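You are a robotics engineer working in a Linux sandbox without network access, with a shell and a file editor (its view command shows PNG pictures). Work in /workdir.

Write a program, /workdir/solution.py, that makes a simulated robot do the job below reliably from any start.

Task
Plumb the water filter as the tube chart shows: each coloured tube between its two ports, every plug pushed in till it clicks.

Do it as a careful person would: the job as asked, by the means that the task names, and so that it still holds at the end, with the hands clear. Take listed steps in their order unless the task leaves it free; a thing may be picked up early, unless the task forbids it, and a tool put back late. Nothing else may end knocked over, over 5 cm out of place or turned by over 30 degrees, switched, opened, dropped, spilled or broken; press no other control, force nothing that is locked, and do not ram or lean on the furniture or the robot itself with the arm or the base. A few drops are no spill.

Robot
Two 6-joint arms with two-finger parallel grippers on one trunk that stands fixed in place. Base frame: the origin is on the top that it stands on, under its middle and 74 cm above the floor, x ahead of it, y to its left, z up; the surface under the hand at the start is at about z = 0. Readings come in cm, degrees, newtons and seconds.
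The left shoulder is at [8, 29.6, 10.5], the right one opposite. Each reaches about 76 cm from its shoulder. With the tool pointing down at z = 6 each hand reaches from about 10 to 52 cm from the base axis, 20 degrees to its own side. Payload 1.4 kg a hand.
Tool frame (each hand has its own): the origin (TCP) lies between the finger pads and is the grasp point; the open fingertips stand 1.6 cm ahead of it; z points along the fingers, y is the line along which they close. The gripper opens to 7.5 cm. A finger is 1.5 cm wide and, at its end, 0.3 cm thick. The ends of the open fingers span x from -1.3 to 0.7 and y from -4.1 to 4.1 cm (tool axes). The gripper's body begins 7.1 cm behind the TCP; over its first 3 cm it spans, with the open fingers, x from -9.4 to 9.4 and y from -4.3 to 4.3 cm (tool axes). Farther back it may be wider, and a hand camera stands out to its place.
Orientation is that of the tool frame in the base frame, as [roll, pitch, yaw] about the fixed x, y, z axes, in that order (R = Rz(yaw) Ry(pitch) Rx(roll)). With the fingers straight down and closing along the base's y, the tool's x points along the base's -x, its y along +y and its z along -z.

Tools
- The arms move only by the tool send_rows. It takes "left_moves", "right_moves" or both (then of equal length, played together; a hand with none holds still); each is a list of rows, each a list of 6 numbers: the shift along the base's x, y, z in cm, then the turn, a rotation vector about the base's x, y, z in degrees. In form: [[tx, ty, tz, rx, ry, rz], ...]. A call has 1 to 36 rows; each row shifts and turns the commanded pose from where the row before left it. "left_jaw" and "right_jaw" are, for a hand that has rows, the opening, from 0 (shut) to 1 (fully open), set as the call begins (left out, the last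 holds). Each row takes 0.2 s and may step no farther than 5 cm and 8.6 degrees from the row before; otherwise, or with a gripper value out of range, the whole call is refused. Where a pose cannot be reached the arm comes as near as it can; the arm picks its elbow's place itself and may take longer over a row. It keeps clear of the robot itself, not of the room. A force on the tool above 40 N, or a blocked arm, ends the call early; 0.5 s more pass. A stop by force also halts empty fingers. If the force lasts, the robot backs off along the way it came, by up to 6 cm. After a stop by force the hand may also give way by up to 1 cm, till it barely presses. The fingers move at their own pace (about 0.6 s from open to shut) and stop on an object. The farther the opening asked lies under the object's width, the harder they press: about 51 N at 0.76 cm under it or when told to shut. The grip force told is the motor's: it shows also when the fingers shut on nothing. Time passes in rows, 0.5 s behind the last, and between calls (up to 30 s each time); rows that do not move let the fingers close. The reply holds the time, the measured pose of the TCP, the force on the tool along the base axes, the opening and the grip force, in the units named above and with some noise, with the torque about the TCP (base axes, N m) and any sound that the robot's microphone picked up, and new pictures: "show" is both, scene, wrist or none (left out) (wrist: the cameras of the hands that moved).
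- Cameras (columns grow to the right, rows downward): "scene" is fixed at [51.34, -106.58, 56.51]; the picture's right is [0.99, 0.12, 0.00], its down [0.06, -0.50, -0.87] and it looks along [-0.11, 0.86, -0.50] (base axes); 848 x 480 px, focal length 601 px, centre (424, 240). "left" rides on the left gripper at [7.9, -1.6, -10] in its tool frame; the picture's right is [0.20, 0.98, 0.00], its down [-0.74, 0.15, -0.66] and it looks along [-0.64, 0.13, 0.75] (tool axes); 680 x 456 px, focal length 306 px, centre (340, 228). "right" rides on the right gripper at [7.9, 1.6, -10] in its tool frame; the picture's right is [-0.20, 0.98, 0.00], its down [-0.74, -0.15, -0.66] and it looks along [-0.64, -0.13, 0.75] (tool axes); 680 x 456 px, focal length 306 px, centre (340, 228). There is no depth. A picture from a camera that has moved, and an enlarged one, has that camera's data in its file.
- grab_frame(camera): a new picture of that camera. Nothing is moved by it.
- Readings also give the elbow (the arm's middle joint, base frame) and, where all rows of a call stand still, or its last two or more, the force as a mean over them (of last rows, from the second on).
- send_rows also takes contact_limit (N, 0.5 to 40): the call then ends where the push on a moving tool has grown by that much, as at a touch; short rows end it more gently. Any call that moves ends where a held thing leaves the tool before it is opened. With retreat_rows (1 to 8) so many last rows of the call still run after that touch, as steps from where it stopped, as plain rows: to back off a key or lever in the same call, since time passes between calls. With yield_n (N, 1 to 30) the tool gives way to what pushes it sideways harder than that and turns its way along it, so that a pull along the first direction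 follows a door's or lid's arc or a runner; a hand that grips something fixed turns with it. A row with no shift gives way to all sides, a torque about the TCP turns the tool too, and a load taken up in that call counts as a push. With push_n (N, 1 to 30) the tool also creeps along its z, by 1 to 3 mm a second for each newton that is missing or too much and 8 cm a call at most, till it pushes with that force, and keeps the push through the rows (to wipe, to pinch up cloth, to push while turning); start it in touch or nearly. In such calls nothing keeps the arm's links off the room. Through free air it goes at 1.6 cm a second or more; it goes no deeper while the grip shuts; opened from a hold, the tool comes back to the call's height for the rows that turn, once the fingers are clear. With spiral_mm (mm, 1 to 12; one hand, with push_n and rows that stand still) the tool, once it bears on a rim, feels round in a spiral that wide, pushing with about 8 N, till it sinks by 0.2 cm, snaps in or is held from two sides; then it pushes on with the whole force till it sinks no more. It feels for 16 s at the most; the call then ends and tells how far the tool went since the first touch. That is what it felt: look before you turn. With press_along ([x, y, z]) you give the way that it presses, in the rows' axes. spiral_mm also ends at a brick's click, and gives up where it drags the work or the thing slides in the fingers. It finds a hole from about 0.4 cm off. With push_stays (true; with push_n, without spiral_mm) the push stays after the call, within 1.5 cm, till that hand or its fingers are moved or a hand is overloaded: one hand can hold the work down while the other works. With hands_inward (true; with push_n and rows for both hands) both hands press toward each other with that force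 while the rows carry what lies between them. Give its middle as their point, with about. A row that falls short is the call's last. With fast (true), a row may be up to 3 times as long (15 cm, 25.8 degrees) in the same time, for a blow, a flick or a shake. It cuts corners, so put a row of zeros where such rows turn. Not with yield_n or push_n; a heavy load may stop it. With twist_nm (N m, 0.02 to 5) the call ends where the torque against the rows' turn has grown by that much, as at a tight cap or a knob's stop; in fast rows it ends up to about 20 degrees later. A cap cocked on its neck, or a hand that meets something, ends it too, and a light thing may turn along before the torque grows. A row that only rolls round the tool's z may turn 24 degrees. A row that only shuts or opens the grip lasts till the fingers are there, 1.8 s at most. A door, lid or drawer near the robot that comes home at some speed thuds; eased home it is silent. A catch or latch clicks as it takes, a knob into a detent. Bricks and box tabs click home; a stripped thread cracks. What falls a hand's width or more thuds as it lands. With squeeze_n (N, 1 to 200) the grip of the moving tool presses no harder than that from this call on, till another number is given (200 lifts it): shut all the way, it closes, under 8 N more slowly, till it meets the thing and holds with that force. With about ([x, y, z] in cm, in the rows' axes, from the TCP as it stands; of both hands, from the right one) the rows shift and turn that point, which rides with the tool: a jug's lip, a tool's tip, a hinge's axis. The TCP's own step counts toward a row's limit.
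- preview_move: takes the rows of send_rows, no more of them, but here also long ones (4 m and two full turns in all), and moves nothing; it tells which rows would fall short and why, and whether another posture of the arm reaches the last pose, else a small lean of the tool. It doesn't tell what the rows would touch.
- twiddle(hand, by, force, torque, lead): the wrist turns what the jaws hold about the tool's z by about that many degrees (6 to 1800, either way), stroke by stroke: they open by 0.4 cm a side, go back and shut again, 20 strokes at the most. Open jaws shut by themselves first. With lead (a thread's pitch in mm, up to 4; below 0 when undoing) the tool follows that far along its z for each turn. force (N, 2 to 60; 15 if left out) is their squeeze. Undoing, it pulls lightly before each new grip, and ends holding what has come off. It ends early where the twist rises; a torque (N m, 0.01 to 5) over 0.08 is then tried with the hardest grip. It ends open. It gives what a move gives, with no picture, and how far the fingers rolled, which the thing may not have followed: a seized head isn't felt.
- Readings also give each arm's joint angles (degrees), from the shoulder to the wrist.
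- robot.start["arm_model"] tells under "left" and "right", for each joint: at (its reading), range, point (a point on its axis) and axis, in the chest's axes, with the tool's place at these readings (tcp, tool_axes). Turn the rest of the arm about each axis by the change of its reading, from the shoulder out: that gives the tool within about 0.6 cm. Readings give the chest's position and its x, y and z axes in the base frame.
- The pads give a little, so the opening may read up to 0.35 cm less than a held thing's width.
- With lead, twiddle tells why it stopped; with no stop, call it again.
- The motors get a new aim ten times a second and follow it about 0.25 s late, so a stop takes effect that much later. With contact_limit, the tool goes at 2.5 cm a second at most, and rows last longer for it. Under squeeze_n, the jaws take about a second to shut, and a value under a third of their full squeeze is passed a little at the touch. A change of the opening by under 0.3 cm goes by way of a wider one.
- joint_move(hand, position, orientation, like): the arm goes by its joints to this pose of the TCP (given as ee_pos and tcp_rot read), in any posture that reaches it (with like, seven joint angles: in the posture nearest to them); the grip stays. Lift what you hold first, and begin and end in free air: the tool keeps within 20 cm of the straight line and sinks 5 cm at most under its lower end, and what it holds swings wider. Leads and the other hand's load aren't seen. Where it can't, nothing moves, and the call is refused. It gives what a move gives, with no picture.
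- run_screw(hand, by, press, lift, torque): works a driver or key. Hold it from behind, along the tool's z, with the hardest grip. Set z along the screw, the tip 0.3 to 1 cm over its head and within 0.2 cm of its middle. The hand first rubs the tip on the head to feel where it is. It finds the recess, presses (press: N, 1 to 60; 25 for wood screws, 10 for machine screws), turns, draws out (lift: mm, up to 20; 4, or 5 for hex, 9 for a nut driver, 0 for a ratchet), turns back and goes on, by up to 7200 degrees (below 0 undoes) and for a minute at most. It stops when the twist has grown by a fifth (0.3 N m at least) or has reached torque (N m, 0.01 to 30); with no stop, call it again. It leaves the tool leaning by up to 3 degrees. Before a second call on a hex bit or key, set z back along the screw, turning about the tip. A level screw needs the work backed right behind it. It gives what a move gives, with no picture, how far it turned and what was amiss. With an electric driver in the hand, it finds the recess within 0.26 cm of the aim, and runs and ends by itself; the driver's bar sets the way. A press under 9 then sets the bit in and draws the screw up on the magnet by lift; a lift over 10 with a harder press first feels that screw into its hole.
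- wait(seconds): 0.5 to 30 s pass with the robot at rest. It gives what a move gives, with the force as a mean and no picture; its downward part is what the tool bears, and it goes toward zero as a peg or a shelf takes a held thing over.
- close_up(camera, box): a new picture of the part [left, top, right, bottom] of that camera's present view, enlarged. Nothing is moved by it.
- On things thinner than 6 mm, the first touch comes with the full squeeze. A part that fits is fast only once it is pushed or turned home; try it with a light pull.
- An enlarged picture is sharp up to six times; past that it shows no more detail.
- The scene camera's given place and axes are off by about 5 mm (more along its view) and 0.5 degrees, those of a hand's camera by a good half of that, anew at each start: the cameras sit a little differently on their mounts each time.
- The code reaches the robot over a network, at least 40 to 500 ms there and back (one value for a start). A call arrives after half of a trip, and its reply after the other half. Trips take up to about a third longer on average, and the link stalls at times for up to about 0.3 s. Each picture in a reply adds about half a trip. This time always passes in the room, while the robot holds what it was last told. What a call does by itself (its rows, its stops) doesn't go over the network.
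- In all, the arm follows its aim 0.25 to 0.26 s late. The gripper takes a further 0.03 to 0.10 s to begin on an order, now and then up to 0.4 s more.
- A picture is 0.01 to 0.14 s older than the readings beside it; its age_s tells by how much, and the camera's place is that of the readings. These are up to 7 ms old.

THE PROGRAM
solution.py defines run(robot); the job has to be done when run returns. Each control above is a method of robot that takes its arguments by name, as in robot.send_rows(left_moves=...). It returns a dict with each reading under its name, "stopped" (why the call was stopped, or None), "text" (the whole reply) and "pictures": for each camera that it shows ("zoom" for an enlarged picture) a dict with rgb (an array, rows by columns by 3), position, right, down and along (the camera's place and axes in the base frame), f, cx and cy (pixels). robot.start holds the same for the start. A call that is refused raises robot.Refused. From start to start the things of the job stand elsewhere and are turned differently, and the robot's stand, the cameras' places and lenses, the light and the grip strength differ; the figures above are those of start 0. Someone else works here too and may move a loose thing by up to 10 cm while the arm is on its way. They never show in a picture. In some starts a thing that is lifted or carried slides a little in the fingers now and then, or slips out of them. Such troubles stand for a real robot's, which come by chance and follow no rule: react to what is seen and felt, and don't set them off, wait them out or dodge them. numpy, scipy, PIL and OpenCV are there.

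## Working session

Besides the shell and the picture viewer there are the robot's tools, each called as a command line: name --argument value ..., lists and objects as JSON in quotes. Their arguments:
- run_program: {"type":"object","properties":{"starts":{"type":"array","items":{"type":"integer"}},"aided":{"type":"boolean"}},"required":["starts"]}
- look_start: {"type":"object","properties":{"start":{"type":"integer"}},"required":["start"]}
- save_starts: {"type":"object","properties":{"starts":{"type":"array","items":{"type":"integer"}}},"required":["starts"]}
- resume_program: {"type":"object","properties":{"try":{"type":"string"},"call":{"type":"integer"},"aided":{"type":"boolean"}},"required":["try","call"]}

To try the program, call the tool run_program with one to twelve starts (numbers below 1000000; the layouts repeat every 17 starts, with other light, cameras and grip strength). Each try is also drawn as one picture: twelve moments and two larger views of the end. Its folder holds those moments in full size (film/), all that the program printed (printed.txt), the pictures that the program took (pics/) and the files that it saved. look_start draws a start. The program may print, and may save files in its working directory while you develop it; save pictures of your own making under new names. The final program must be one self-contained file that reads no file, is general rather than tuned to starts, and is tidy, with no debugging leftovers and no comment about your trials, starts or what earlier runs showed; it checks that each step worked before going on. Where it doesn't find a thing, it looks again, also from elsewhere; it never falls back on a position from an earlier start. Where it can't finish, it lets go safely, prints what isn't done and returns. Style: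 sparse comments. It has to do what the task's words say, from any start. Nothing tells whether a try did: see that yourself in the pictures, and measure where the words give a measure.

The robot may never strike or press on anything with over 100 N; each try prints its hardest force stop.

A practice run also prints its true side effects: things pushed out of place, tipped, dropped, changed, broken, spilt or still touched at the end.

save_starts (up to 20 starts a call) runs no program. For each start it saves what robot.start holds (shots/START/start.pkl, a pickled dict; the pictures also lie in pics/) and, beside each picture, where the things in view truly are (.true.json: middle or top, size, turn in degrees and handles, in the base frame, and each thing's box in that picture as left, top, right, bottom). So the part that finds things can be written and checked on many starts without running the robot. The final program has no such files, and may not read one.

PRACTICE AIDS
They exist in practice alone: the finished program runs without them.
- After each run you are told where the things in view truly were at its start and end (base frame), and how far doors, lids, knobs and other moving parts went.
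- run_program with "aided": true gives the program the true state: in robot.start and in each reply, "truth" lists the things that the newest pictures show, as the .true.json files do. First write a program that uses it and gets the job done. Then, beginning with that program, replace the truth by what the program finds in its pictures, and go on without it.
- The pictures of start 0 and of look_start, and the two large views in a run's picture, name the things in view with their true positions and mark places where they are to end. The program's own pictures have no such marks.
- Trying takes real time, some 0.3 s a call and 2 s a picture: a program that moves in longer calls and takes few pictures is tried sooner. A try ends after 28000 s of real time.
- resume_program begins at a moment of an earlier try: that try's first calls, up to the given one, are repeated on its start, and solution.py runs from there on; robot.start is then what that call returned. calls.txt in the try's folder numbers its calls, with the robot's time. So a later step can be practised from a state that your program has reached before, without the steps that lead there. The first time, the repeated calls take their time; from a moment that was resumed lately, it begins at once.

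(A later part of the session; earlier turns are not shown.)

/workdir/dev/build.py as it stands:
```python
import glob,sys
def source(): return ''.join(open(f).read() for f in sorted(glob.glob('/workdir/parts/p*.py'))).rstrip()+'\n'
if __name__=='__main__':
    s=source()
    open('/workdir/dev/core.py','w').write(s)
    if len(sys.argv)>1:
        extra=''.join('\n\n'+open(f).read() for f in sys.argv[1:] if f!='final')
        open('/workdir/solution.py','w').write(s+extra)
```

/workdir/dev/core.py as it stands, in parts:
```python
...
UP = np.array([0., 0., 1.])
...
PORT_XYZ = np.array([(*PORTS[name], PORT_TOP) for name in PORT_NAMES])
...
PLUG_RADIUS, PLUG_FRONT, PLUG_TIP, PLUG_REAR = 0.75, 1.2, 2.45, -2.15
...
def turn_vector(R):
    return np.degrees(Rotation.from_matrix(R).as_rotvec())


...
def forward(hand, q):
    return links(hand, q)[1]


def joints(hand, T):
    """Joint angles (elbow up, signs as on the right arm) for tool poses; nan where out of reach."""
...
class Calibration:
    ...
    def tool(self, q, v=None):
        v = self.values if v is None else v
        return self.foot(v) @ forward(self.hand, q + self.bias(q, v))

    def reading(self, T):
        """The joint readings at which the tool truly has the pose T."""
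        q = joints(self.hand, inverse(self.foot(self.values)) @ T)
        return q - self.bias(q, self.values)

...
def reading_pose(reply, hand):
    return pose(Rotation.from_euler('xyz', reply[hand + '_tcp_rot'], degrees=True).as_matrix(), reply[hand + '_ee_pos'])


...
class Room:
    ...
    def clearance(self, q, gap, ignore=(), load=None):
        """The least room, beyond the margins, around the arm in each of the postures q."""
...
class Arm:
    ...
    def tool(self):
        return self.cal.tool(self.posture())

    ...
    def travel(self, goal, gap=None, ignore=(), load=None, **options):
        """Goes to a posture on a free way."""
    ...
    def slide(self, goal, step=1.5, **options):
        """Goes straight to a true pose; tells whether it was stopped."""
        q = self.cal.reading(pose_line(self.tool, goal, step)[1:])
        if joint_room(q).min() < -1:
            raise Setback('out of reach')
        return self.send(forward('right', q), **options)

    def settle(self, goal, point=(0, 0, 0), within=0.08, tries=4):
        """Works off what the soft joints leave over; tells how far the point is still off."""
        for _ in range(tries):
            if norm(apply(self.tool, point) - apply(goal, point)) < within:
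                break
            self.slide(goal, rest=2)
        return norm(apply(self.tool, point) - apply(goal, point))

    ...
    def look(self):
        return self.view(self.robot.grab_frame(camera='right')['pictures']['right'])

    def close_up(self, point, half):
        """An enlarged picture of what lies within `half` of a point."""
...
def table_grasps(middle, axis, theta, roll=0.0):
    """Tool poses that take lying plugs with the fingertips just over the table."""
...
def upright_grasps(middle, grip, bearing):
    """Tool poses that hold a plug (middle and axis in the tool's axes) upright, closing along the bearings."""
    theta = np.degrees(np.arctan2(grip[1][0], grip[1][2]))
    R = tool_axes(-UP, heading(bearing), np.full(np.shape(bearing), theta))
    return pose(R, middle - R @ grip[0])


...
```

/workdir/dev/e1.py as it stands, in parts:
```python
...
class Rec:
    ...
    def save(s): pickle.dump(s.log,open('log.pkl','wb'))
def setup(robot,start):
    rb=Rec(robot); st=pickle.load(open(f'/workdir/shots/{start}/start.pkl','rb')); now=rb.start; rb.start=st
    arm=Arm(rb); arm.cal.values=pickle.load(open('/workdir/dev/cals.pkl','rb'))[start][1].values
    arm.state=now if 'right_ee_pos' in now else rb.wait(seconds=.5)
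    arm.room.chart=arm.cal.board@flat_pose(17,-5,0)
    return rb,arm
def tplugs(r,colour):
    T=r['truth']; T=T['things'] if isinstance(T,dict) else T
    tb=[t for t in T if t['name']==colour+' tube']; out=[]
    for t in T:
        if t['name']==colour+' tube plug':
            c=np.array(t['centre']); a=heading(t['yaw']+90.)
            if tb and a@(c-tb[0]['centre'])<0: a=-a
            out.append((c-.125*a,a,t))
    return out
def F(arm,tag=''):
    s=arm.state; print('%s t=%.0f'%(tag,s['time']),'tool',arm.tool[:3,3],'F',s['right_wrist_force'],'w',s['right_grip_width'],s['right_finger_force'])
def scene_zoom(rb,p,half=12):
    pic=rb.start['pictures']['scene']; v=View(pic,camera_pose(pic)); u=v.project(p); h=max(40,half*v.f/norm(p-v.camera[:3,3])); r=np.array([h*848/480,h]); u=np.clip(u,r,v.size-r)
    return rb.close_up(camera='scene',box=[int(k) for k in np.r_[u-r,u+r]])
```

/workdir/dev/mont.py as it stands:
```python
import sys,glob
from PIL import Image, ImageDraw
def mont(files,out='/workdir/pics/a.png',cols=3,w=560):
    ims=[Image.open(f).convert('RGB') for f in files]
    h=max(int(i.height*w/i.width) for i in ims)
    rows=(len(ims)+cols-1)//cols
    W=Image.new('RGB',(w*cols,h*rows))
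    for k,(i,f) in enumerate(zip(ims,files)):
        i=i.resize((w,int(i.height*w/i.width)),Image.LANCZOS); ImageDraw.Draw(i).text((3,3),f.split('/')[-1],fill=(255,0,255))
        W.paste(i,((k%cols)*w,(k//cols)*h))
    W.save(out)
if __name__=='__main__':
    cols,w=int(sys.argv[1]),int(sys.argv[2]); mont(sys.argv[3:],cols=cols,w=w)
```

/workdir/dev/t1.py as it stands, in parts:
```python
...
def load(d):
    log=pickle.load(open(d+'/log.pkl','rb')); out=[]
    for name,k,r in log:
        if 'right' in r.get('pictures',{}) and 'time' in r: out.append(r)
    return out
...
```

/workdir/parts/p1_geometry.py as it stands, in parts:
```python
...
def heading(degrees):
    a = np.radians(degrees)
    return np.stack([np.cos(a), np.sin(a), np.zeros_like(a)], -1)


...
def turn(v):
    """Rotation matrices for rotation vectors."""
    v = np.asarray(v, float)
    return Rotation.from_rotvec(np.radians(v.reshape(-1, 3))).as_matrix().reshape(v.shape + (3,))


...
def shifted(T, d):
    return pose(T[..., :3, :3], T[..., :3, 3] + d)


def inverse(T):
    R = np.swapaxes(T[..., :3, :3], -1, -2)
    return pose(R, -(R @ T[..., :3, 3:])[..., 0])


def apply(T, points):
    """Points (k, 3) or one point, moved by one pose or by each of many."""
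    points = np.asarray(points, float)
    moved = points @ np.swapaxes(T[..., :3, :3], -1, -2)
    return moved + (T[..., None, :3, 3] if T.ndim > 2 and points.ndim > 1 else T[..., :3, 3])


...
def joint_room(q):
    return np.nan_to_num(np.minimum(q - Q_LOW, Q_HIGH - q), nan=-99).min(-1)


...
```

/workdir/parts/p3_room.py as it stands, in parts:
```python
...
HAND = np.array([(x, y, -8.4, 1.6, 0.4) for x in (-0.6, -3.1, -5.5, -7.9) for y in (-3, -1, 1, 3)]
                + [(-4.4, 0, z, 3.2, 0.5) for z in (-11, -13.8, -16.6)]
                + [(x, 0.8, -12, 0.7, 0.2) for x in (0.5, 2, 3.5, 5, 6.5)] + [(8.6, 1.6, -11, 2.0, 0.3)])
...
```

```bash
cd /workdir/dev; cat > ../solution.py <<'EOF'
import sys; sys.path.insert(0,'/workdir/dev')
from e1 import *
def run(robot):
  rb,arm=setup(robot,2)
  try:
    room=arm.room; cal=arm.cal
    r=rb.grab_frame(camera='scene'); P=tplugs(r,'yellow')
    m,a,_=max(P,key=lambda p:p[0][0]); m[2]=.75
    T=table_grasps(m,a,np.array(90.),np.array(0.))
    arm.travel(cal.reading(shifted(T,6*UP)),gap=3.2); arm.settle(shifted(T,6*UP))
    arm.slide(T); arm.settle(T); arm.grip(0)
    arm.slide(shifted(arm.tool,13*UP))
    m2=np.array([17,-58,.75]); a2=heading(-135.)
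    T2=table_grasps(m2,a2,np.array(90.),np.array(0.))
    arm.travel(cal.reading(shifted(T2,13*UP)))
    arm.slide(shifted(T2,.2*UP)); arm.settle(shifted(T2,.1*UP)); arm.grip(3.2)
    arm.slide(shifted(T2,10*UP)); r=rb.grab_frame(camera='scene'); P=tplugs(r,'yellow'); print([p[:2] for p in P])
    m,a,_=min(P,key=lambda p:p[0]@np.cross(UP,a2)); m[2]=.75
    T=table_grasps(m,a,np.array(-45.),np.array(0.)); print(cal.reading(T),room.clearance(cal.reading(T),3))
    arm.travel(cal.reading(shifted(T,5*UP))); arm.settle(shifted(T,5*UP)); arm.look()
    arm.slide(T); print('off',arm.settle(T)); F(arm,'down'); arm.look(); scene_zoom(rb,m+3*UP,12)
    arm.grip(0); F(arm,'grip'); r=rb.grab_frame(camera='scene'); print([p[:2] for p in tplugs(r,'yellow')])
    grip=apply(inverse(arm.tool),m),arm.tool[:3,:3].T@a; print(grip)
    arm.close_up(m,2.5)
    arm.slide(shifted(arm.tool,13*UP)); F(arm,'up'); arm.close_up(apply(arm.tool,grip[0]),2.5)
    port=apply(cal.board,PORT_XYZ[2])
    T=upright_grasps(port+UP*(PLUG_TIP+3),grip,np.array(10.)); print(cal.reading(T))
    arm.travel(cal.reading(shifted(T,4*UP))); arm.slide(T); print(arm.settle(T)); F(arm,'hover'); print('calls',len(rb.log))
    arm.look(); arm.close_up(apply(arm.tool,grip[0]),2.5); r=scene_zoom(rb,port+8*UP,14); r=scene_zoom(rb,port+3*UP,5)
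    r=rb.grab_frame(camera='scene'); print(port,apply(arm.tool,grip[0]),[p[2] for p in tplugs(r,'yellow')])
    pickle.dump(grip,open('/workdir/dev/grip.pkl','wb'))
  finally: rb.save()
EOF
```

```text
(no output)
```

resume_program --try "008_start2" --call 10 --aided true

```text
start 2: the program ran to its end; ended at 104 s after 47 calls; force stops 0; side effects: yellow tube b is still touched; picture: runs/010_start2/film.png
truly, at the start (base frame, cm): red tube middle [38.3, -61.5, 0.4]; red tube plug middle [33.8, -53.3, 0.8], turned 16.0 degrees; red tube plug middle [38.9, -52.2, 0.8], turned -172.0 degrees; orange tube middle [46.1, 9.3, 0.4]; orange tube plug middle [44.4, -0.7, 0.8], turned 175.0 degrees; orange tube plug middle [49.5, -0.2, 0.8], turned 16.0 degrees; yellow tube middle [18.7, -61.7, 0.4]; yellow tube plug middle [15.3, -52.2, 0.8], turned 10.0 degrees; yellow tube plug middle [20.4, -51.7, 0.8], turned -179.0 degrees; green tube middle [21.2, 10.5, 0.4]; blue tube middle [34.9, 6.3, 0.5]; blue tube plug middle [32.6, -0.7, 0.8], turned 178.0 degrees; black tube middle [53.3, -59.7, 0.4]; black tube plug middle [51.9, -49.5, 0.8], turned -2.0 degrees; black tube plug middle [57.1, -50.2, 0.8], turned 169.0 degrees; water filter unit middle [33.9, -26.4, 3.0], turned -94.0 degrees
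truly, at the end (base frame, cm): red tube middle [38.3, -61.5, 0.4]; red tube plug middle [33.9, -53.3, 0.8], turned 24.0 degrees; red tube plug middle [38.9, -52.2, 0.8], turned -172.0 degrees; orange tube middle [46.1, 9.3, 0.4]; orange tube plug middle [44.4, -0.7, 0.8], turned 175.0 degrees; orange tube plug middle [49.5, -0.2, 0.8], turned 16.0 degrees; yellow tube middle [29.5, -20.5, 20.3]; yellow tube plug middle [29.8, -20.6, 9.6], turned 100.0 degrees; yellow tube plug middle [25.8, -21.7, 12.0], turned 99.0 degrees; green tube middle [21.2, 10.5, 0.4]; green tube plug middle [17.5, 0.9, 0.8], turned 168.0 degrees; blue tube middle [34.9, 6.3, 0.5]; blue tube plug middle [32.6, -0.7, 0.8], turned 178.0 degrees; blue tube plug middle [37.8, -0.4, 0.8], turned 6.0 degrees; black tube middle [53.3, -59.7, 0.4]; black tube plug middle [51.9, -49.5, 0.8], turned -2.0 degrees
[(array([ 19.88, -62.6 ,   0.8 ]), array([-0.63, -0.78,  0.  ])), (array([ 16.09, -58.92,   0.8 ]), array([-0.75, -0.66, -0.  ]))]
[-52.27   9.59 123.87  43.62 138.09  83.38] [0.28]
off 0.05481238281514891
down t=86 tool [ 16.86 -58.25   1.57] F [-1.0, 0.2, 2.4] w 3.21 0.0
grip t=88 tool [ 16.94 -58.35   1.58] F [-1.2, -1.1, 1.2] w 1.31 49.6
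[(array([ 19.88, -62.61,   0.8 ]), array([-0.67, -0.74,  0.  ])), (array([ 16.16, -59.31,   0.8 ]), array([-0.5 ,  0.87, -0.  ]))]
(array([-0.13, -0.13,  1.3 ]), array([-0.71, -0.  ,  0.71]))
up t=91 tool [ 16.75 -58.    14.17] F [-0.5, -0.6, -1.5] w 1.31 50.1
[-16.52   2.34 122.11  80.63  52.98  52.83]
   ! 38 None ['right hand out of reach, approached as far as the arm can: row 22 (row 22: joint 4 at its end (1 is at the shoulder); short by 1.6 cm and 4.0 degrees)']
0.0429267158865696
hover t=102 tool [ 25.78 -21.97  12.6 ] F [-0.2, 0.6, -1.7] w 1.3 49.7
calls 42
[ 25.51 -21.2    6.1 ] [ 25.52 -21.18  11.59] [{'name': 'yellow tube plug', 'centre': [29.8, -20.6, 9.6], 'size': [1.5, 1.4, 4.6], 'yaw': 100.0, 'tilt': 11, 'foot_top_z': [7.2, 12.0]}, {'name': 'yellow tube plug', 'centre': [25.8, -21.7, 12.0], 'size': [1.5, 1.4, 4.6], 'yaw': 99.0, 'tilt': 1, 'foot_top_z': [9.7, 14.3]}]
```

```bash
cd /workdir; ls runs/010_start2/pics/*.png | tr '\n' ' '; python3 dev/mont.py 3 640 $(ls runs/010_start2/pics/*.png | grep -v -E "000_|scene" | tail -9)
```

```text
runs/010_start2/pics/016_right.png runs/010_start2/pics/017_scene.png runs/010_start2/pics/044_scene.png runs/010_start2/pics/052_right.png runs/010_start2/pics/055_right.png runs/010_start2/pics/056_zoom.png runs/010_start2/pics/059_scene.png runs/010_start2/pics/060_zoom.png runs/010_start2/pics/062_zoom.png runs/010_start2/pics/070_right.png runs/010_start2/pics/071_zoom.png runs/010_start2/pics/072_zoom.png runs/010_start2/pics/073_zoom.png runs/010_start2/pics/074_scene.png 
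```

View /workdir/pics/a.png

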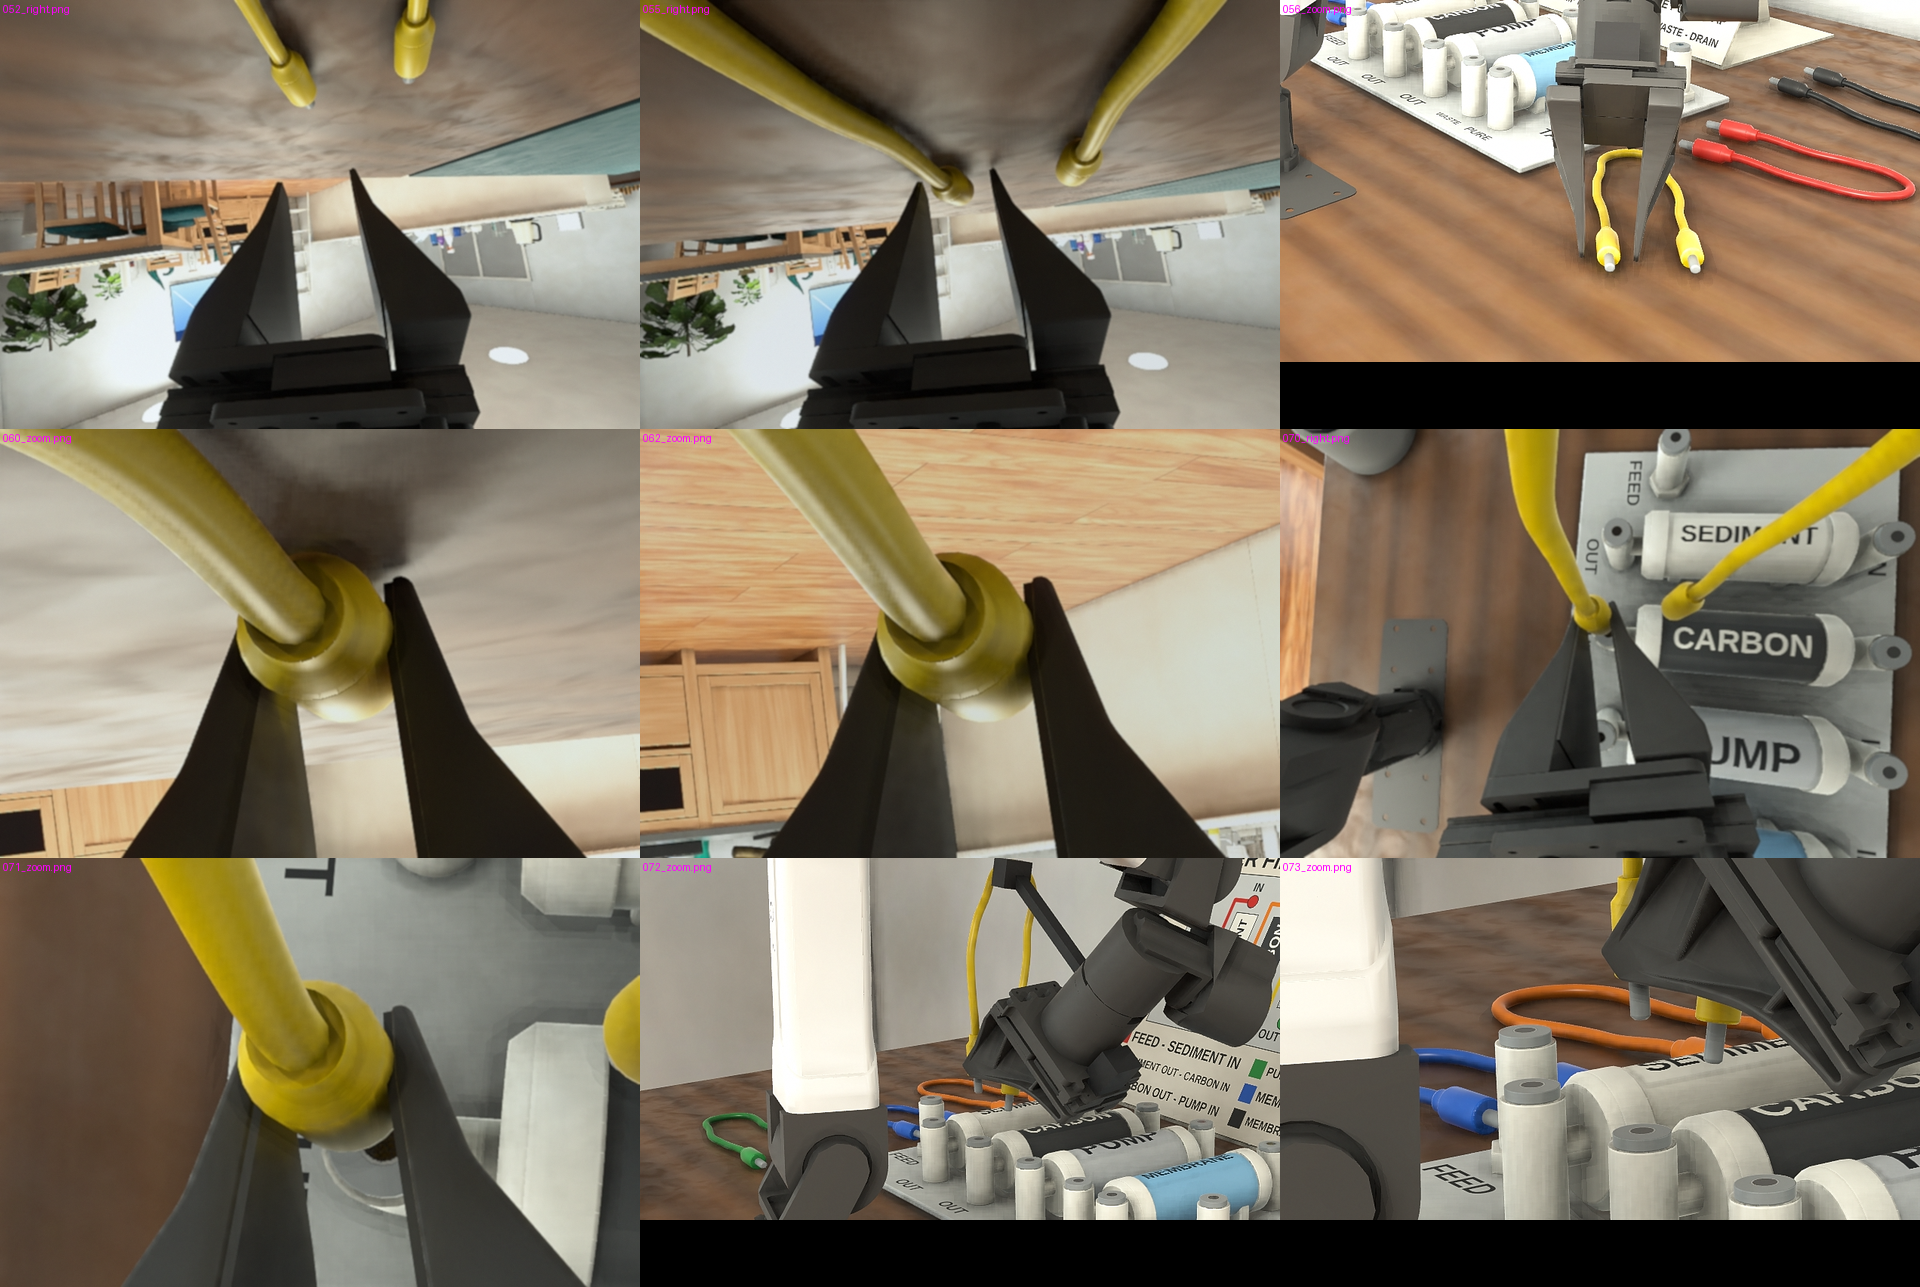

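```bash
cd /workdir/dev; tail -8 ../runs/010_start2/calls.txt; cat > ../solution.py <<'EOF'
import sys; sys.path.insert(0,'/workdir/dev')
from e1 import *
def run(robot):
  rb,arm=setup(robot,2)
  try:
    room=arm.room; cal=arm.cal; grip=pickle.load(open('/workdir/dev/grip.pkl','rb'))
    grip=(grip[0]+arm.tool[:3,:3].T@[.11,-.12,.5],grip[1]); print(grip)
    port=apply(cal.board,PORT_XYZ[2])
    T=upright_grasps(port+UP*(PLUG_TIP+.6),grip,np.array(10.))
    arm.slide(T,.7); print(arm.settle(T)); arm.close_up(apply(arm.tool,grip[0]),2.5); scene_zoom(rb,port+2*UP,5)
    for k in range(14):
        arm.state=rb.send_rows(right_moves=[[0,0,-.25,0,0,0],[0]*6,[0]*6])
        print(k,apply(arm.tool,grip[0]+PLUG_TIP*grip[1])-port,arm.tool[:3,:3]@grip[1],arm.state['right_wrist_force'])
        if arm.state['right_wrist_force'][2]>25: break
    arm.close_up(apply(arm.tool,grip[0]),2.5); scene_zoom(rb,port+2*UP,5)
    r=rb.grab_frame(camera='scene'); print([(p[2]['centre'],p[2]['tilt']) for p in tplugs(r,'yellow')])
  finally: rb.save()
EOF
```

```text
50 99.6 s send_rows
51 100.9 s send_rows
52 102.2 s send_rows
53 102.3 s grab_frame
54 102.6 s close_up
55 102.9 s close_up
56 103.1 s close_up
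57 103.4 s grab_frame
```

resume_program --try "010_start2" --call 52 --aided true

```text
start 2: the program ran to its end; ended at 125 s after 22 calls; force stops 0; side effects: yellow tube b is still touched; picture: runs/011_start2/film.png
truly, at the start (base frame, cm): red tube middle [38.3, -61.5, 0.4]; red tube plug middle [33.8, -53.3, 0.8], turned 16.0 degrees; red tube plug middle [38.9, -52.2, 0.8], turned -172.0 degrees; orange tube middle [46.1, 9.3, 0.4]; orange tube plug middle [44.4, -0.7, 0.8], turned 175.0 degrees; orange tube plug middle [49.5, -0.2, 0.8], turned 16.0 degrees; yellow tube middle [18.7, -61.7, 0.4]; yellow tube plug middle [15.3, -52.2, 0.8], turned 10.0 degrees; yellow tube plug middle [20.4, -51.7, 0.8], turned -179.0 degrees; green tube middle [21.2, 10.5, 0.4]; blue tube middle [34.9, 6.3, 0.5]; blue tube plug middle [32.6, -0.7, 0.8], turned 178.0 degrees; black tube middle [53.3, -59.7, 0.4]; black tube plug middle [51.9, -49.5, 0.8], turned -2.0 degrees; black tube plug middle [57.1, -50.2, 0.8], turned 169.0 degrees; water filter unit middle [33.9, -26.4, 3.0], turned -94.0 degrees
truly, at the end (base frame, cm): red tube middle [38.3, -61.5, 0.4]; red tube plug middle [34.3, -53.2, 0.8], turned 15.0 degrees; red tube plug middle [38.9, -52.2, 0.8], turned -172.0 degrees; orange tube middle [46.1, 9.3, 0.4]; orange tube plug middle [44.4, -0.7, 0.8], turned 175.0 degrees; orange tube plug middle [49.5, -0.2, 0.8], turned 16.0 degrees; yellow tube middle [29.7, -20.9, 16.6]; yellow tube plug middle [30.1, -19.7, 6.0], turned 97.0 degrees; yellow tube plug middle [25.7, -21.8, 8.2], turned 96.0 degrees; green tube middle [21.2, 10.5, 0.4]; green tube plug middle [17.5, 0.9, 0.8], turned 168.0 degrees; blue tube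 middle [34.9, 6.3, 0.5]; blue tube plug middle [32.6, -0.7, 0.8], turned 178.0 degrees; blue tube plug middle [37.8, -0.4, 0.8], turned 6.0 degrees; black tube middle [53.3, -59.7, 0.4]; black tube plug middle [51.9, -49.5, 0.8], turned -2.0 degrees
(array([ 0.12, -0.04,  0.85]), array([-0.71, -0.  ,  0.71]))
0.07345444742023703
0 [ 0.04 -0.01  0.42] [ 0. -0. -1.] [-0.4, -0.5, 0.8]
1 [0.09 0.   0.17] [ 0. -0. -1.] [0.1, 0.2, -0.1]
2 [ 0.07  0.06 -0.1 ] [-0. -0. -1.] [-0.5, 0.0, 0.0]
3 [ 0.1   0.01 -0.26] [-0. -0. -1.] [-0.4, -0.5, 0.4]
4 [ 0.1   0.02 -0.29] [-0.  0. -1.] [0.0, -1.8, 3.3]
5 [ 0.09  0.03 -0.31] [-0.  0. -1.] [-1.0, -2.0, 4.8]
6 [ 0.08  0.04 -0.31] [-0.01  0.01 -1.  ] [-0.5, -3.8, 5.0]
7 [ 0.07  0.05 -0.34] [-0.01  0.01 -1.  ] [-0.3, -5.4, 6.9]
8 [ 0.06  0.07 -0.39] [-0.02  0.02 -1.  ] [-0.4, -7.5, 9.9]
9 [ 0.08  0.06 -0.42] [-0.02  0.02 -1.  ] [-1.2, -8.1, 9.6]
10 [ 0.04  0.04 -0.41] [-0.02  0.03 -1.  ] [-1.5, -7.9, 9.1]
11 [ 0.07  0.03 -0.45] [-0.02  0.03 -1.  ] [-2.3, -10.8, 12.7]
12 [ 0.08  0.04 -0.51] [-0.02  0.03 -1.  ] [-0.9, -11.5, 14.4]
13 [ 0.08  0.03 -0.53] [-0.03  0.05 -1.  ] [-1.9, -12.8, 14.2]
[([25.7, -21.8, 8.2], 2)]
```

```bash
cd /workdir; python3 dev/mont.py 2 800 $(ls runs/011_start2/pics/*zoom.png); python3 - <<'EOF'
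import pickle
L=pickle.load(open('/workdir/runs/011_start2/log.pkl','rb'))
print(L[-4][2]['text'])
EOF
```

```text
time: 124.5
left_ee_pos: [25.61, 28.23, 27.24]
left_tcp_rot: [179.9, 29.1, 174.8]
left_wrist_force: [-0.3, 0.7, 0.5]
left_mean force: [-0.02, 0.1, 0.06]
left_torque: [-0.04, -0.02, -0.02]
left_grip_width: 7.51
left_finger_force: 0.2
left_joint angles: [5.2, -22.4, 0.0, 88.3, 85.0, 90.0, -0.1]
left_elbow: [-1.81, 30.66, 34.86]
right_ee_pos: [25.33, -22.33, 8.18]
right_tcp_rot: [-177.8, -46.5, 98.4]
right_wrist_force: [-1.9, -12.8, 14.2]
right_mean force: [-2.01, -12.99, 14.84]
right_torque: [-0.22, 0.03, 0.0]
right_grip_width: 1.31
right_finger_force: 50.4
right_joint angles: [-17.9, 7.6, 0.0, 129.0, 70.8, 50.8, 52.8]
right_elbow: [11.08, -31.55, 36.82]
right joints allow a turn about the tool's z of: [60.0, -180.0]
chest position: [0.01, -0.0, 10.49]
chest axes: [[1.0, 0.0, 0.0001], [0.0, 1.0, -0.0001], [-0.0001, 0.0001, 1.0]]
```

View /workdir/pics/a.png

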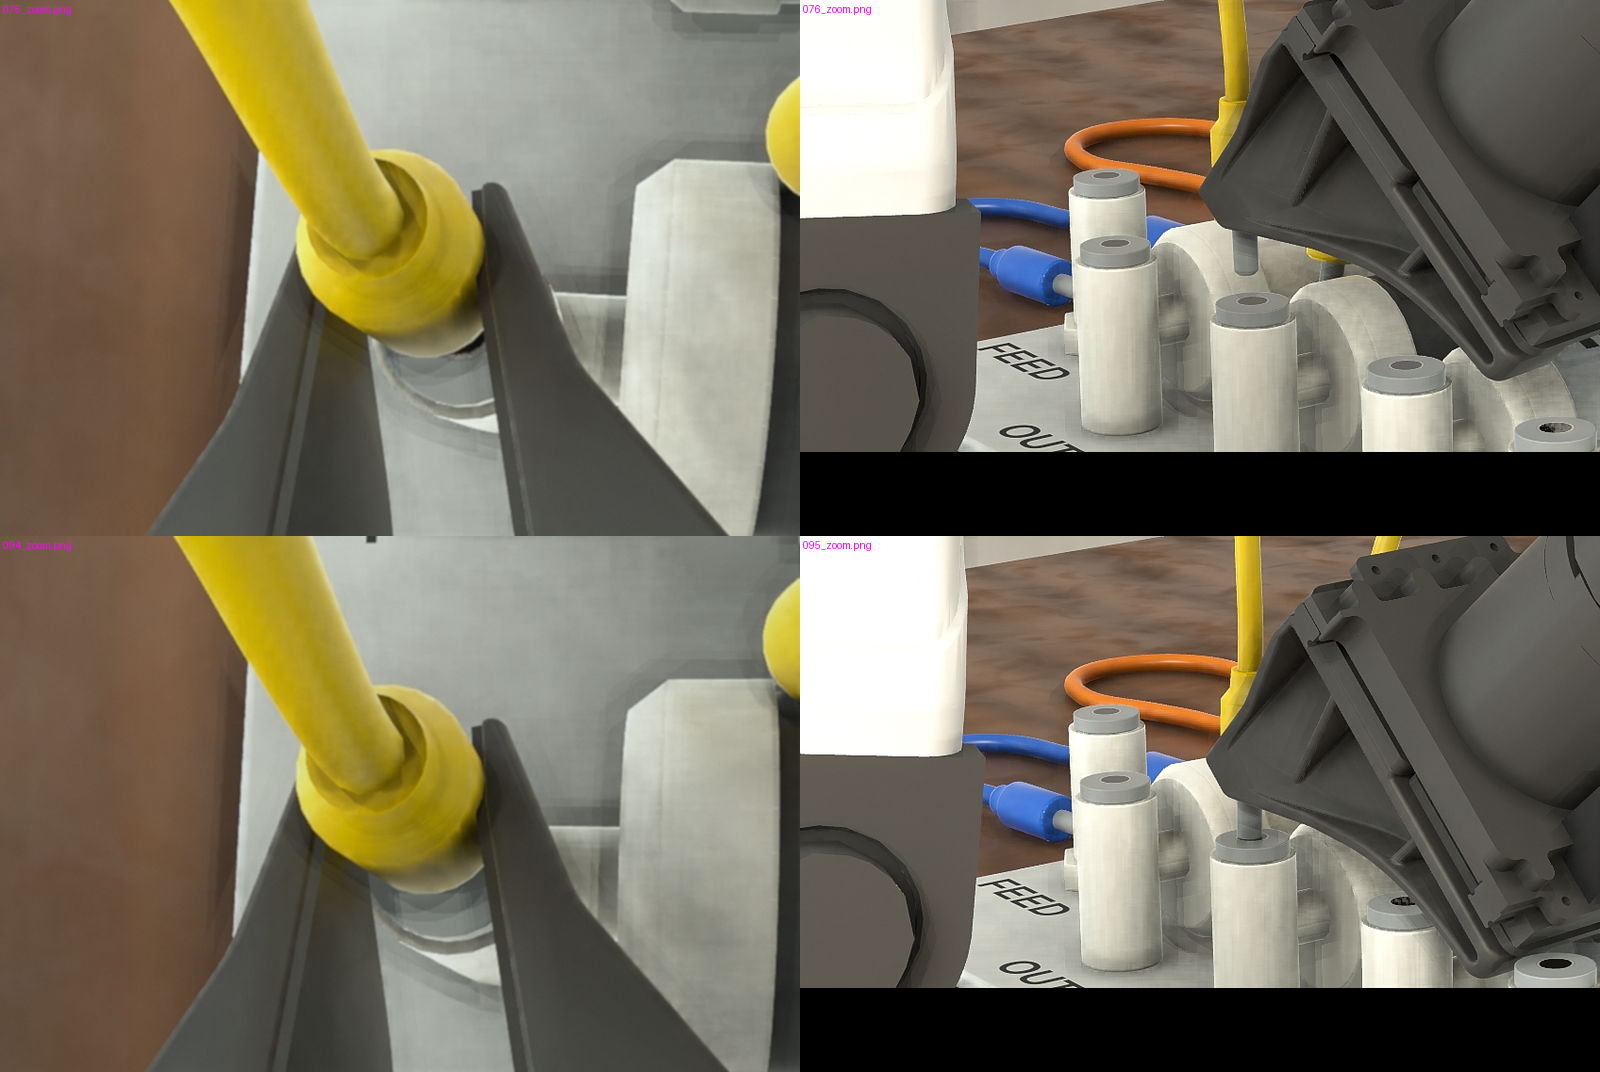

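```bash
cd /workdir/dev; cat > s1.py <<'EOF'
from core import *
import pickle
np.set_printoptions(precision=2,suppress=True,linewidth=200)
L=pickle.load(open('/workdir/runs/011_start2/log.pkl','rb'))
R=[r for n,k,r in L if n=='send_rows']
def jac(q):
    T=forward('right',q); J=[]
    for d in np.eye(6)*1e-3:
        U=forward('right',q+d); J.append(np.r_[(U[:3,3]-T[:3,3])/100,np.radians(turn_vector(U[:3,:3]@T[:3,:3].T))]/np.radians(1e-3))
    return np.array(J).T
T0=reading_pose(R[-15],'right')
for k,r in enumerate(R[-14:]):
    q=joints('right',reading_pose(r,'right')); qc=joints('right',shifted(T0,-.25*(k+1)*UP))
    tau=-jac(q).T@np.r_[r['right_mean force'],r['right_torque']]
    print(k,qc-q,tau)
print(tau/np.radians(qc-q))
EOF
python3 s1.py; cat > ../solution.py <<'EOF'
import sys; sys.path.insert(0,'/workdir/dev')
from e1 import *
def run(robot):
  rb,arm=setup(robot,2)
  try:
    room=arm.room; cal=arm.cal; grip=(np.array([.12,-.04,.85]),np.array([-.707,0,.707]))
    port=apply(cal.board,PORT_XYZ[2])
    def rep(t): print(t,arm.state['time'],apply(arm.tool,grip[0]+PLUG_TIP*grip[1])-port,arm.tool[:3,:3]@grip[1],arm.state['right_wrist_force'])
    rep('a')
    arm.state=rb.send_rows(right_moves=[[0]*6]*3,push_n=15,press_along=[0,0,-1],spiral_mm=4); rep('spiral'); scene_zoom(rb,port+2*UP,5)
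    arm.state=rb.send_rows(right_moves=[[0]*6]*10,push_n=25,press_along=[0,0,-1]); rep('push'); scene_zoom(rb,port+2*UP,5)
    r=rb.grab_frame(camera='scene'); print([(p[2]['centre'],p[2]['tilt']) for p in tplugs(r,'yellow')])
  finally: rb.save()
EOF
tail -24 ../runs/011_start2/calls.txt | head -12
```

```text
0 [-0.05  0.15  0.25 -0.12  0.04 -0.06] [-0.07  0.09  0.01 -0.12  0.03  0.03]
1 [-0.12  0.05  0.34 -0.1   0.05 -0.19] [ 0.03 -0.    0.02 -0.07  0.01  0.01]
2 [-0.13  0.16  0.1   0.09  0.21 -0.38] [ 0.04  0.04  0.03  0.01  0.01 -0.01]
3 [-0.1   0.06  0.43 -0.29  0.12 -0.34] [-0.05  0.09 -0.02 -0.09  0.02  0.01]
4 [-0.03  0.34  0.63 -0.82  0.22 -0.32] [ 0.25  0.51  0.31 -0.4   0.18  0.02]
5 [-0.05  0.48  0.98 -1.48  0.25 -0.24] [ 0.56  0.69  0.63 -0.4   0.11  0.06]
6 [ 0.11  0.67  1.17 -2.11  0.47 -0.25] [ 0.64  0.81  0.82 -0.43  0.16  0.03]
7 [ 0.2   0.83  1.4  -2.72  0.6  -0.27] [ 1.01  1.1   1.06 -0.68  0.22  0.04]
8 [ 0.56  0.93  1.33 -3.15  1.11 -0.25] [ 1.52  1.36  1.58 -0.65  0.24  0.03]
9 [ 0.69  1.09  1.57 -3.74  1.26 -0.11] [ 1.43  1.44  1.43 -0.81  0.2   0.11]
10 [ 1.13  1.39  1.52 -4.32  1.68  0.08] [ 1.68  1.53  1.75 -0.84  0.36 -0.01]
11 [ 1.16  1.53  1.84 -4.91  1.74  0.11] [ 2.03  1.92  1.9  -1.11  0.21  0.13]
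12 [ 1.19  1.7   2.08 -5.44  1.79  0.14] [ 2.18  2.14  2.13 -1.17  0.24  0.16]
13 [ 1.55  1.53  2.25 -6.19  2.24  0.33] [ 2.36  2.17  2.2  -1.23  0.29  0.15]
[86.86 81.14 55.85 11.41  7.52 26.07]
51 100.1 s send_rows
52 101.4 s send_rows
53 103.5 s send_rows
54 104.7 s send_rows
55 106.0 s send_rows
56 106.2 s close_up
57 106.5 s close_up
58 107.9 s send_rows
59 109.1 s send_rows
60 110.4 s send_rows
61 111.7 s send_rows
62 113.0 s send_rows
```

resume_program --try "011_start2" --call 55 --aided true

```text
start 2: the program ran to its end; ended at 121 s after 5 calls; force stops 0; side effects: yellow tube b is still touched; filter unit is still touched; picture: runs/012_start2/film.png
truly, at the start (base frame, cm): red tube middle [38.3, -61.5, 0.4]; red tube plug middle [33.8, -53.3, 0.8], turned 16.0 degrees; red tube plug middle [38.9, -52.2, 0.8], turned -172.0 degrees; orange tube middle [46.1, 9.3, 0.4]; orange tube plug middle [44.4, -0.7, 0.8], turned 175.0 degrees; orange tube plug middle [49.5, -0.2, 0.8], turned 16.0 degrees; yellow tube middle [18.7, -61.7, 0.4]; yellow tube plug middle [15.3, -52.2, 0.8], turned 10.0 degrees; yellow tube plug middle [20.4, -51.7, 0.8], turned -179.0 degrees; green tube middle [21.2, 10.5, 0.4]; blue tube middle [34.9, 6.3, 0.5]; blue tube plug middle [32.6, -0.7, 0.8], turned 178.0 degrees; black tube middle [53.3, -59.7, 0.4]; black tube plug middle [51.9, -49.5, 0.8], turned -2.0 degrees; black tube plug middle [57.1, -50.2, 0.8], turned 169.0 degrees; water filter unit middle [33.9, -26.4, 3.0], turned -94.0 degrees
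truly, at the end (base frame, cm): red tube middle [38.3, -61.5, 0.4]; red tube plug middle [34.3, -53.2, 0.8], turned 15.0 degrees; red tube plug middle [38.9, -52.2, 0.8], turned -172.0 degrees; orange tube middle [46.1, 9.3, 0.4]; orange tube plug middle [44.4, -0.7, 0.8], turned 175.0 degrees; orange tube plug middle [49.5, -0.2, 0.8], turned 16.0 degrees; yellow tube middle [29.5, -20.0, 15.7]; yellow tube plug middle [30.0, -19.2, 5.0], turned 99.0 degrees; yellow tube plug middle [25.7, -21.7, 7.3], turned 97.0 degrees; green tube middle [21.2, 10.5, 0.4]; green tube plug middle [17.5, 0.9, 0.8], turned 168.0 degrees; blue tube middle [34.9, 6.3, 0.5]; blue tube plug middle [32.6, -0.7, 0.8], turned 178.0 degrees; blue tube plug middle [37.8, -0.4, 0.8], turned 6.0 degrees; black tube middle [53.3, -59.7, 0.4]; black tube plug middle [51.9, -49.5, 0.8], turned -2.0 degrees
a 105.9 [-0.03 -0.    0.56] [-0.  0. -1.] [-0.3, 0.1, 0.4]
   ! 1 stopped in row 3 (right hand): it sank and bears again, or is held from two sides; the commanded pose is now the measured one ['the right tool went since the first touch: [-0.04, -0.04, -0.87]', 'stopped in row 3 (right hand): it sank and bears again, or is held from two sides; the commanded pose is now the measured one']
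spiral 117.7 [ 0.01 -0.1  -1.19] [-0.01 -0.02 -1.  ] [-0.4, -0.4, -0.7]
push 120.7 [ 0.09 -0.16 -1.4 ] [-0.01 -0.02 -1.  ] [0.2, -1.3, 24.5]
[([30.0, -19.2, 5.0], 11), ([25.7, -21.7, 7.3], 3)]
```

```bash
cd /workdir; python3 dev/mont.py 2 800 $(ls runs/012_start2/pics/*zoom.png); python3 - <<'EOF'
import pickle
L=pickle.load(open('/workdir/runs/012_start2/log.pkl','rb'))
for n,k,r in L:
    if n=='send_rows': print([l for l in r['text'].split('\n') if not l.startswith(('left','chest'))], [k for k in r if not k.startswith('left')])
EOF
```

```text
['time: 117.7', 'right_ee_pos: [25.27, -22.31, 7.57]', 'right_tcp_rot: [-178.0, -42.6, 99.6]', 'right_wrist_force: [-0.4, -0.4, -0.7]', 'right_mean force: [0.5, -2.02, 8.46]', 'right_torque: [-0.13, 0.03, 0.07]', 'right_grip_width: 1.31', 'right_finger_force: 50.9', 'right_joint angles: [-16.3, 5.9, 0.0, 129.4, 68.8, 53.6, 55.3]', 'right_elbow: [10.37, -31.31, 36.52]', "right joints allow a turn about the tool's z of: [60.0, -190.0]", 'the right tool went since the first touch: [-0.04, -0.04, -0.87]', 'stopped in row 3 (right hand): it sank and bears again, or is held from two sides; the commanded pose is now the measured one'] ['stopped', 'text', 'time', 'right_ee_pos', 'right_tcp_rot', 'right_wrist_force', 'right_mean force', 'right_torque', 'right_grip_width', 'right_finger_force', 'right_joint angles', 'right_elbow', "right joints allow a turn about the tool's z of", 'the right tool went since the first touch', 'chest position', 'chest axes', 'stopped in row 3 (right hand)', 'truth', 'pictures']
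['time: 120.7', 'right_ee_pos: [25.34, -22.36, 7.36]', 'right_tcp_rot: [-178.1, -42.5, 99.8]', 'right_wrist_force: [0.2, -1.3, 24.5]', 'right_mean force: [0.28, -2.39, 19.65]', 'right_torque: [-2.98, 0.0, 0.55]', 'right_grip_width: 1.32', 'right_finger_force: 49.7', 'right_joint angles: [-16.3, 6.2, 0.0, 129.5, 68.2, 53.7, 55.3]', 'right_elbow: [10.8, -31.32, 36.66]', "right joints allow a turn about the tool's z of: [60.0, -190.0]"] ['stopped', 'text', 'time', 'right_ee_pos', 'right_tcp_rot', 'right_wrist_force', 'right_mean force', 'right_torque', 'right_grip_width', 'right_finger_force', 'right_joint angles', 'right_elbow', "right joints allow a turn about the tool's z of", 'chest position', 'chest axes', 'truth', 'pictures']
```

View /workdir/pics/a.png

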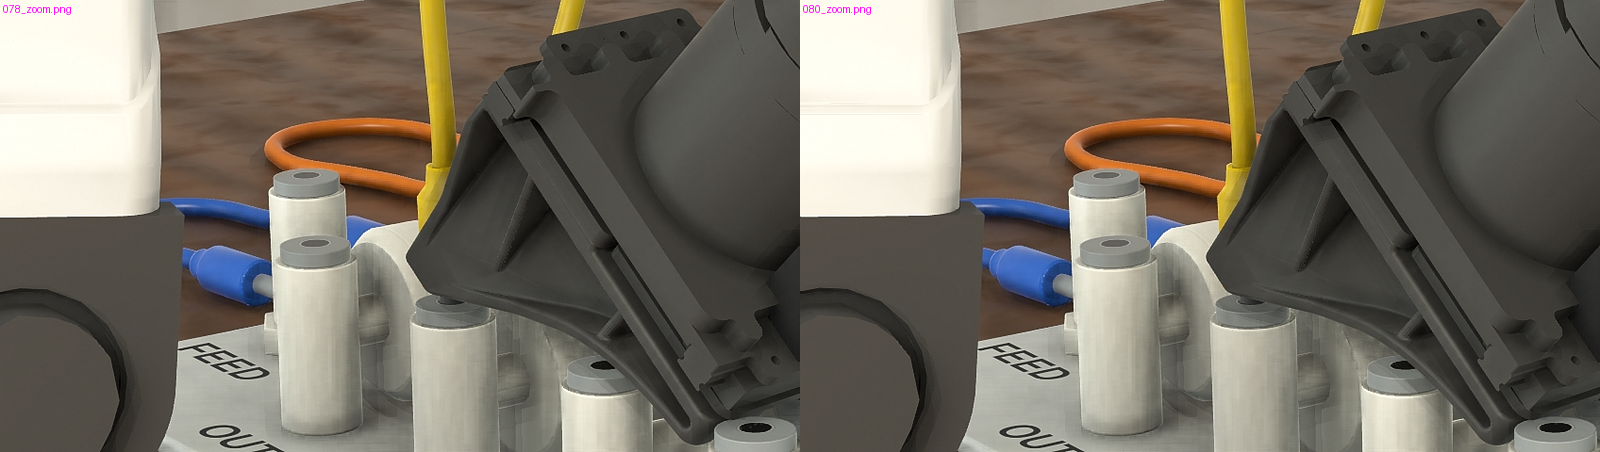

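```bash
cd /workdir
python3 - <<'EOF'
s=open('/workdir/parts/p3_room.py').read()
s=s.replace("""                + [(-4.4, 0, z, 3.2""","""                + [(-8.8, y, -7.7, 0.7, 0.4) for y in np.linspace(-3.8, 3.8, 7)]
                + [(-8.6, y, -5.3, 0.7, 0.4) for y in np.linspace(-3, 3, 6)]
                + [(-4.4, 0, z, 3.2""")
open('/workdir/parts/p3_room.py','w').write(s)
s=open('/workdir/dev/e1.py').read()
s=s.replace("def tplugs(r,colour):","DELTA=[1.15]\ndef tocal(p): return turn([0,0,DELTA[0]])@(np.array(p)-[6,-30,0])+[6,-30,0]\ndef tplugs(r,colour):")
s=s.replace("out.append((c-.125*a,a,t))","out.append((tocal(c-.125*a),turn([0,0,DELTA[0]])@a,t))")
open('/workdir/dev/e1.py','w').write(s)
EOF
cd dev; python3 build.py; sed -n 26,36p ../runs/010_start2/calls.txt; cat > ../solution.py <<'EOF'
import sys; sys.path.insert(0,'/workdir/dev')
from e1 import *
def run(robot):
  rb,arm=setup(robot,2)
  try:
    room=arm.room; cal=arm.cal; a2=heading(-135.)
    r=rb.grab_frame(camera='scene'); P=tplugs(r,'yellow')
    m,a,_=min(P,key=lambda p:p[0]@np.cross(UP,a2)); m[2]=.75
    T=table_grasps(m-.4*a,a,np.array(-45.),np.array(0.))
    arm.travel(cal.reading(shifted(T,5*UP))); arm.settle(shifted(T,5*UP))
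    arm.slide(T); arm.settle(T); arm.grip(0)
    grip=apply(inverse(arm.tool),m),arm.tool[:3,:3].T@a; print(grip)
    arm.slide(shifted(arm.tool,13*UP))
    port=apply(cal.board,PORT_XYZ[2])
    b=np.arange(-10,40,5.); print(room.clearance(cal.reading(upright_grasps(port+UP*1.1,grip,b)),1.3),joint_room(cal.reading(upright_grasps(port+UP*5,grip,b))))
    T=upright_grasps(port+UP*(PLUG_TIP+.5),grip,np.array(15.))
    arm.travel(cal.reading(shifted(T,5*UP))); arm.slide(T); print(arm.settle(T)); print('calls',len(rb.log))
    arm.close_up(apply(arm.tool,grip[0]),2.5)
    def rep(t):
        r=rb.grab_frame(camera='scene')
        print(t,arm.state['time'],apply(arm.tool,grip[0]+PLUG_TIP*grip[1])-port,arm.tool[:3,:3]@grip[1],arm.state['right_wrist_force'],arm.state['right_torque'],[(tocal(p[2]['centre'])-port,p[2]['tilt']) for p in tplugs(r,'yellow')])
    rep('a')
    arm.state=rb.send_rows(right_moves=[[0]*6]*3,push_n=15,press_along=[0,0,-1],spiral_mm=4); rep('spiral'); scene_zoom(rb,port+2*UP,5)
    arm.state=rb.send_rows(right_moves=[[0]*6]*10,push_n=25,press_along=[0,0,-1]); rep('push'); scene_zoom(rb,port+2*UP,5)
    pickle.dump(grip,open('/workdir/dev/grip.pkl','wb'))
  finally: rb.save()
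EOF
```

```text
26 62.2 s send_rows
27 63.5 s send_rows
28 64.8 s send_rows
29 66.1 s send_rows
30 67.5 s send_rows
31 70.0 s send_rows
32 70.2 s grab_frame
33 77.0 s send_rows
34 78.3 s send_rows
35 79.6 s send_rows
36 80.8 s send_rows
```

resume_program --try "010_start2" --call 31 --aided true

```text
start 2: the program ran to its end; ended at 110 s after 23 calls; force stops 0; side effects: yellow tube b is still touched; filter unit is still touched; picture: runs/013_start2/film.png
truly, at the start (base frame, cm): red tube middle [38.3, -61.5, 0.4]; red tube plug middle [33.8, -53.3, 0.8], turned 16.0 degrees; red tube plug middle [38.9, -52.2, 0.8], turned -172.0 degrees; orange tube middle [46.1, 9.3, 0.4]; orange tube plug middle [44.4, -0.7, 0.8], turned 175.0 degrees; orange tube plug middle [49.5, -0.2, 0.8], turned 16.0 degrees; yellow tube middle [18.7, -61.7, 0.4]; yellow tube plug middle [15.3, -52.2, 0.8], turned 10.0 degrees; yellow tube plug middle [20.4, -51.7, 0.8], turned -179.0 degrees; green tube middle [21.2, 10.5, 0.4]; blue tube middle [34.9, 6.3, 0.5]; blue tube plug middle [32.6, -0.7, 0.8], turned 178.0 degrees; black tube middle [53.3, -59.7, 0.4]; black tube plug middle [51.9, -49.5, 0.8], turned -2.0 degrees; black tube plug middle [57.1, -50.2, 0.8], turned 169.0 degrees; water filter unit middle [33.9, -26.4, 3.0], turned -94.0 degrees
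truly, at the end (base frame, cm): red tube middle [38.3, -61.5, 0.4]; red tube plug middle [33.9, -53.3, 0.8], turned 23.0 degrees; red tube plug middle [38.9, -52.2, 0.8], turned -173.0 degrees; orange tube middle [46.1, 9.3, 0.4]; orange tube plug middle [44.4, -0.7, 0.8], turned 175.0 degrees; orange tube plug middle [49.5, -0.2, 0.8], turned 16.0 degrees; yellow tube middle [27.8, -21.5, 17.5]; yellow tube plug middle [30.1, -21.7, 8.2], turned 100.0 degrees; yellow tube plug middle [25.7, -21.9, 7.3], turned 99.0 degrees; green tube middle [21.2, 10.5, 0.4]; green tube plug middle [17.5, 0.9, 0.8], turned 168.0 degrees; blue tube middle [34.9, 6.3, 0.5]; blue tube plug middle [32.6, -0.7, 0.8], turned 178.0 degrees; blue tube plug middle [37.8, -0.4, 0.8], turned 6.0 degrees; black tube middle [53.3, -59.7, 0.4]; black tube plug middle [51.9, -49.5, 0.8], turned -2.0 degrees
(array([-0.38,  0.01,  1.55]), array([-0.71,  0.01,  0.71]))
[ 0.32  0.48  0.47  0.29  0.19  0.16  0.12 -0.11 -0.25 -0.25] [17.3  14.84 12.38  9.94  7.54  5.17  2.86  0.61 -1.57 -3.68]
   ! 11 None ['right hand out of reach, approached as far as the arm can: row 22 (row 22: joint 4 at its end (1 is at the shoulder); short by 1.5 cm and 4.0 degrees)']
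0.07748646362739992
calls 15
a 100.4 [0.06 0.07 0.51] [ 0.01  0.   -1.  ] [0.4, -0.9, -1.2] [0.01, 0.02, -0.02] [(array([4.42, 0.08, 2.1 ]), 9), (array([-0.08, -0.11,  2.9 ]), 0)]
   ! 18 stopped in row 3 (right hand): it sank and bears again, or is held from two sides; the commanded pose is now the measured one ['the right tool went since the first touch: [-0.02, -0.2, -0.85]', 'stopped in row 3 (right hand): it sank and bears again, or is held from two sides; the commanded pose is now the measured one']
spiral 105.7 [ 0.05  0.   -1.1 ] [-0.    0.03 -1.  ] [0.4, 0.6, 0.9] [-0.01, -0.01, -0.01] [(array([4.32, 0.08, 2.1 ]), 6), (array([ 0.02, -0.31,  1.2 ]), 1)]
push 108.9 [ 0.03  0.03 -1.44] [-0.02  0.06 -1.  ] [1.7, -7.9, 24.3] [-2.05, -0.03, 0.7] [(array([ 0.02, -0.31,  1.2 ]), 3)]
```

```bash
cd /workdir; python3 dev/mont.py 3 640 $(ls runs/013_start2/pics/*zoom.png); tail -9 runs/013_start2/calls.txt
```

```text
46 100.4 s send_rows
47 100.5 s close_up
48 100.8 s grab_frame
49 105.7 s send_rows
50 105.9 s grab_frame
51 106.2 s close_up
52 108.9 s send_rows
53 109.1 s grab_frame
54 109.4 s close_up
```

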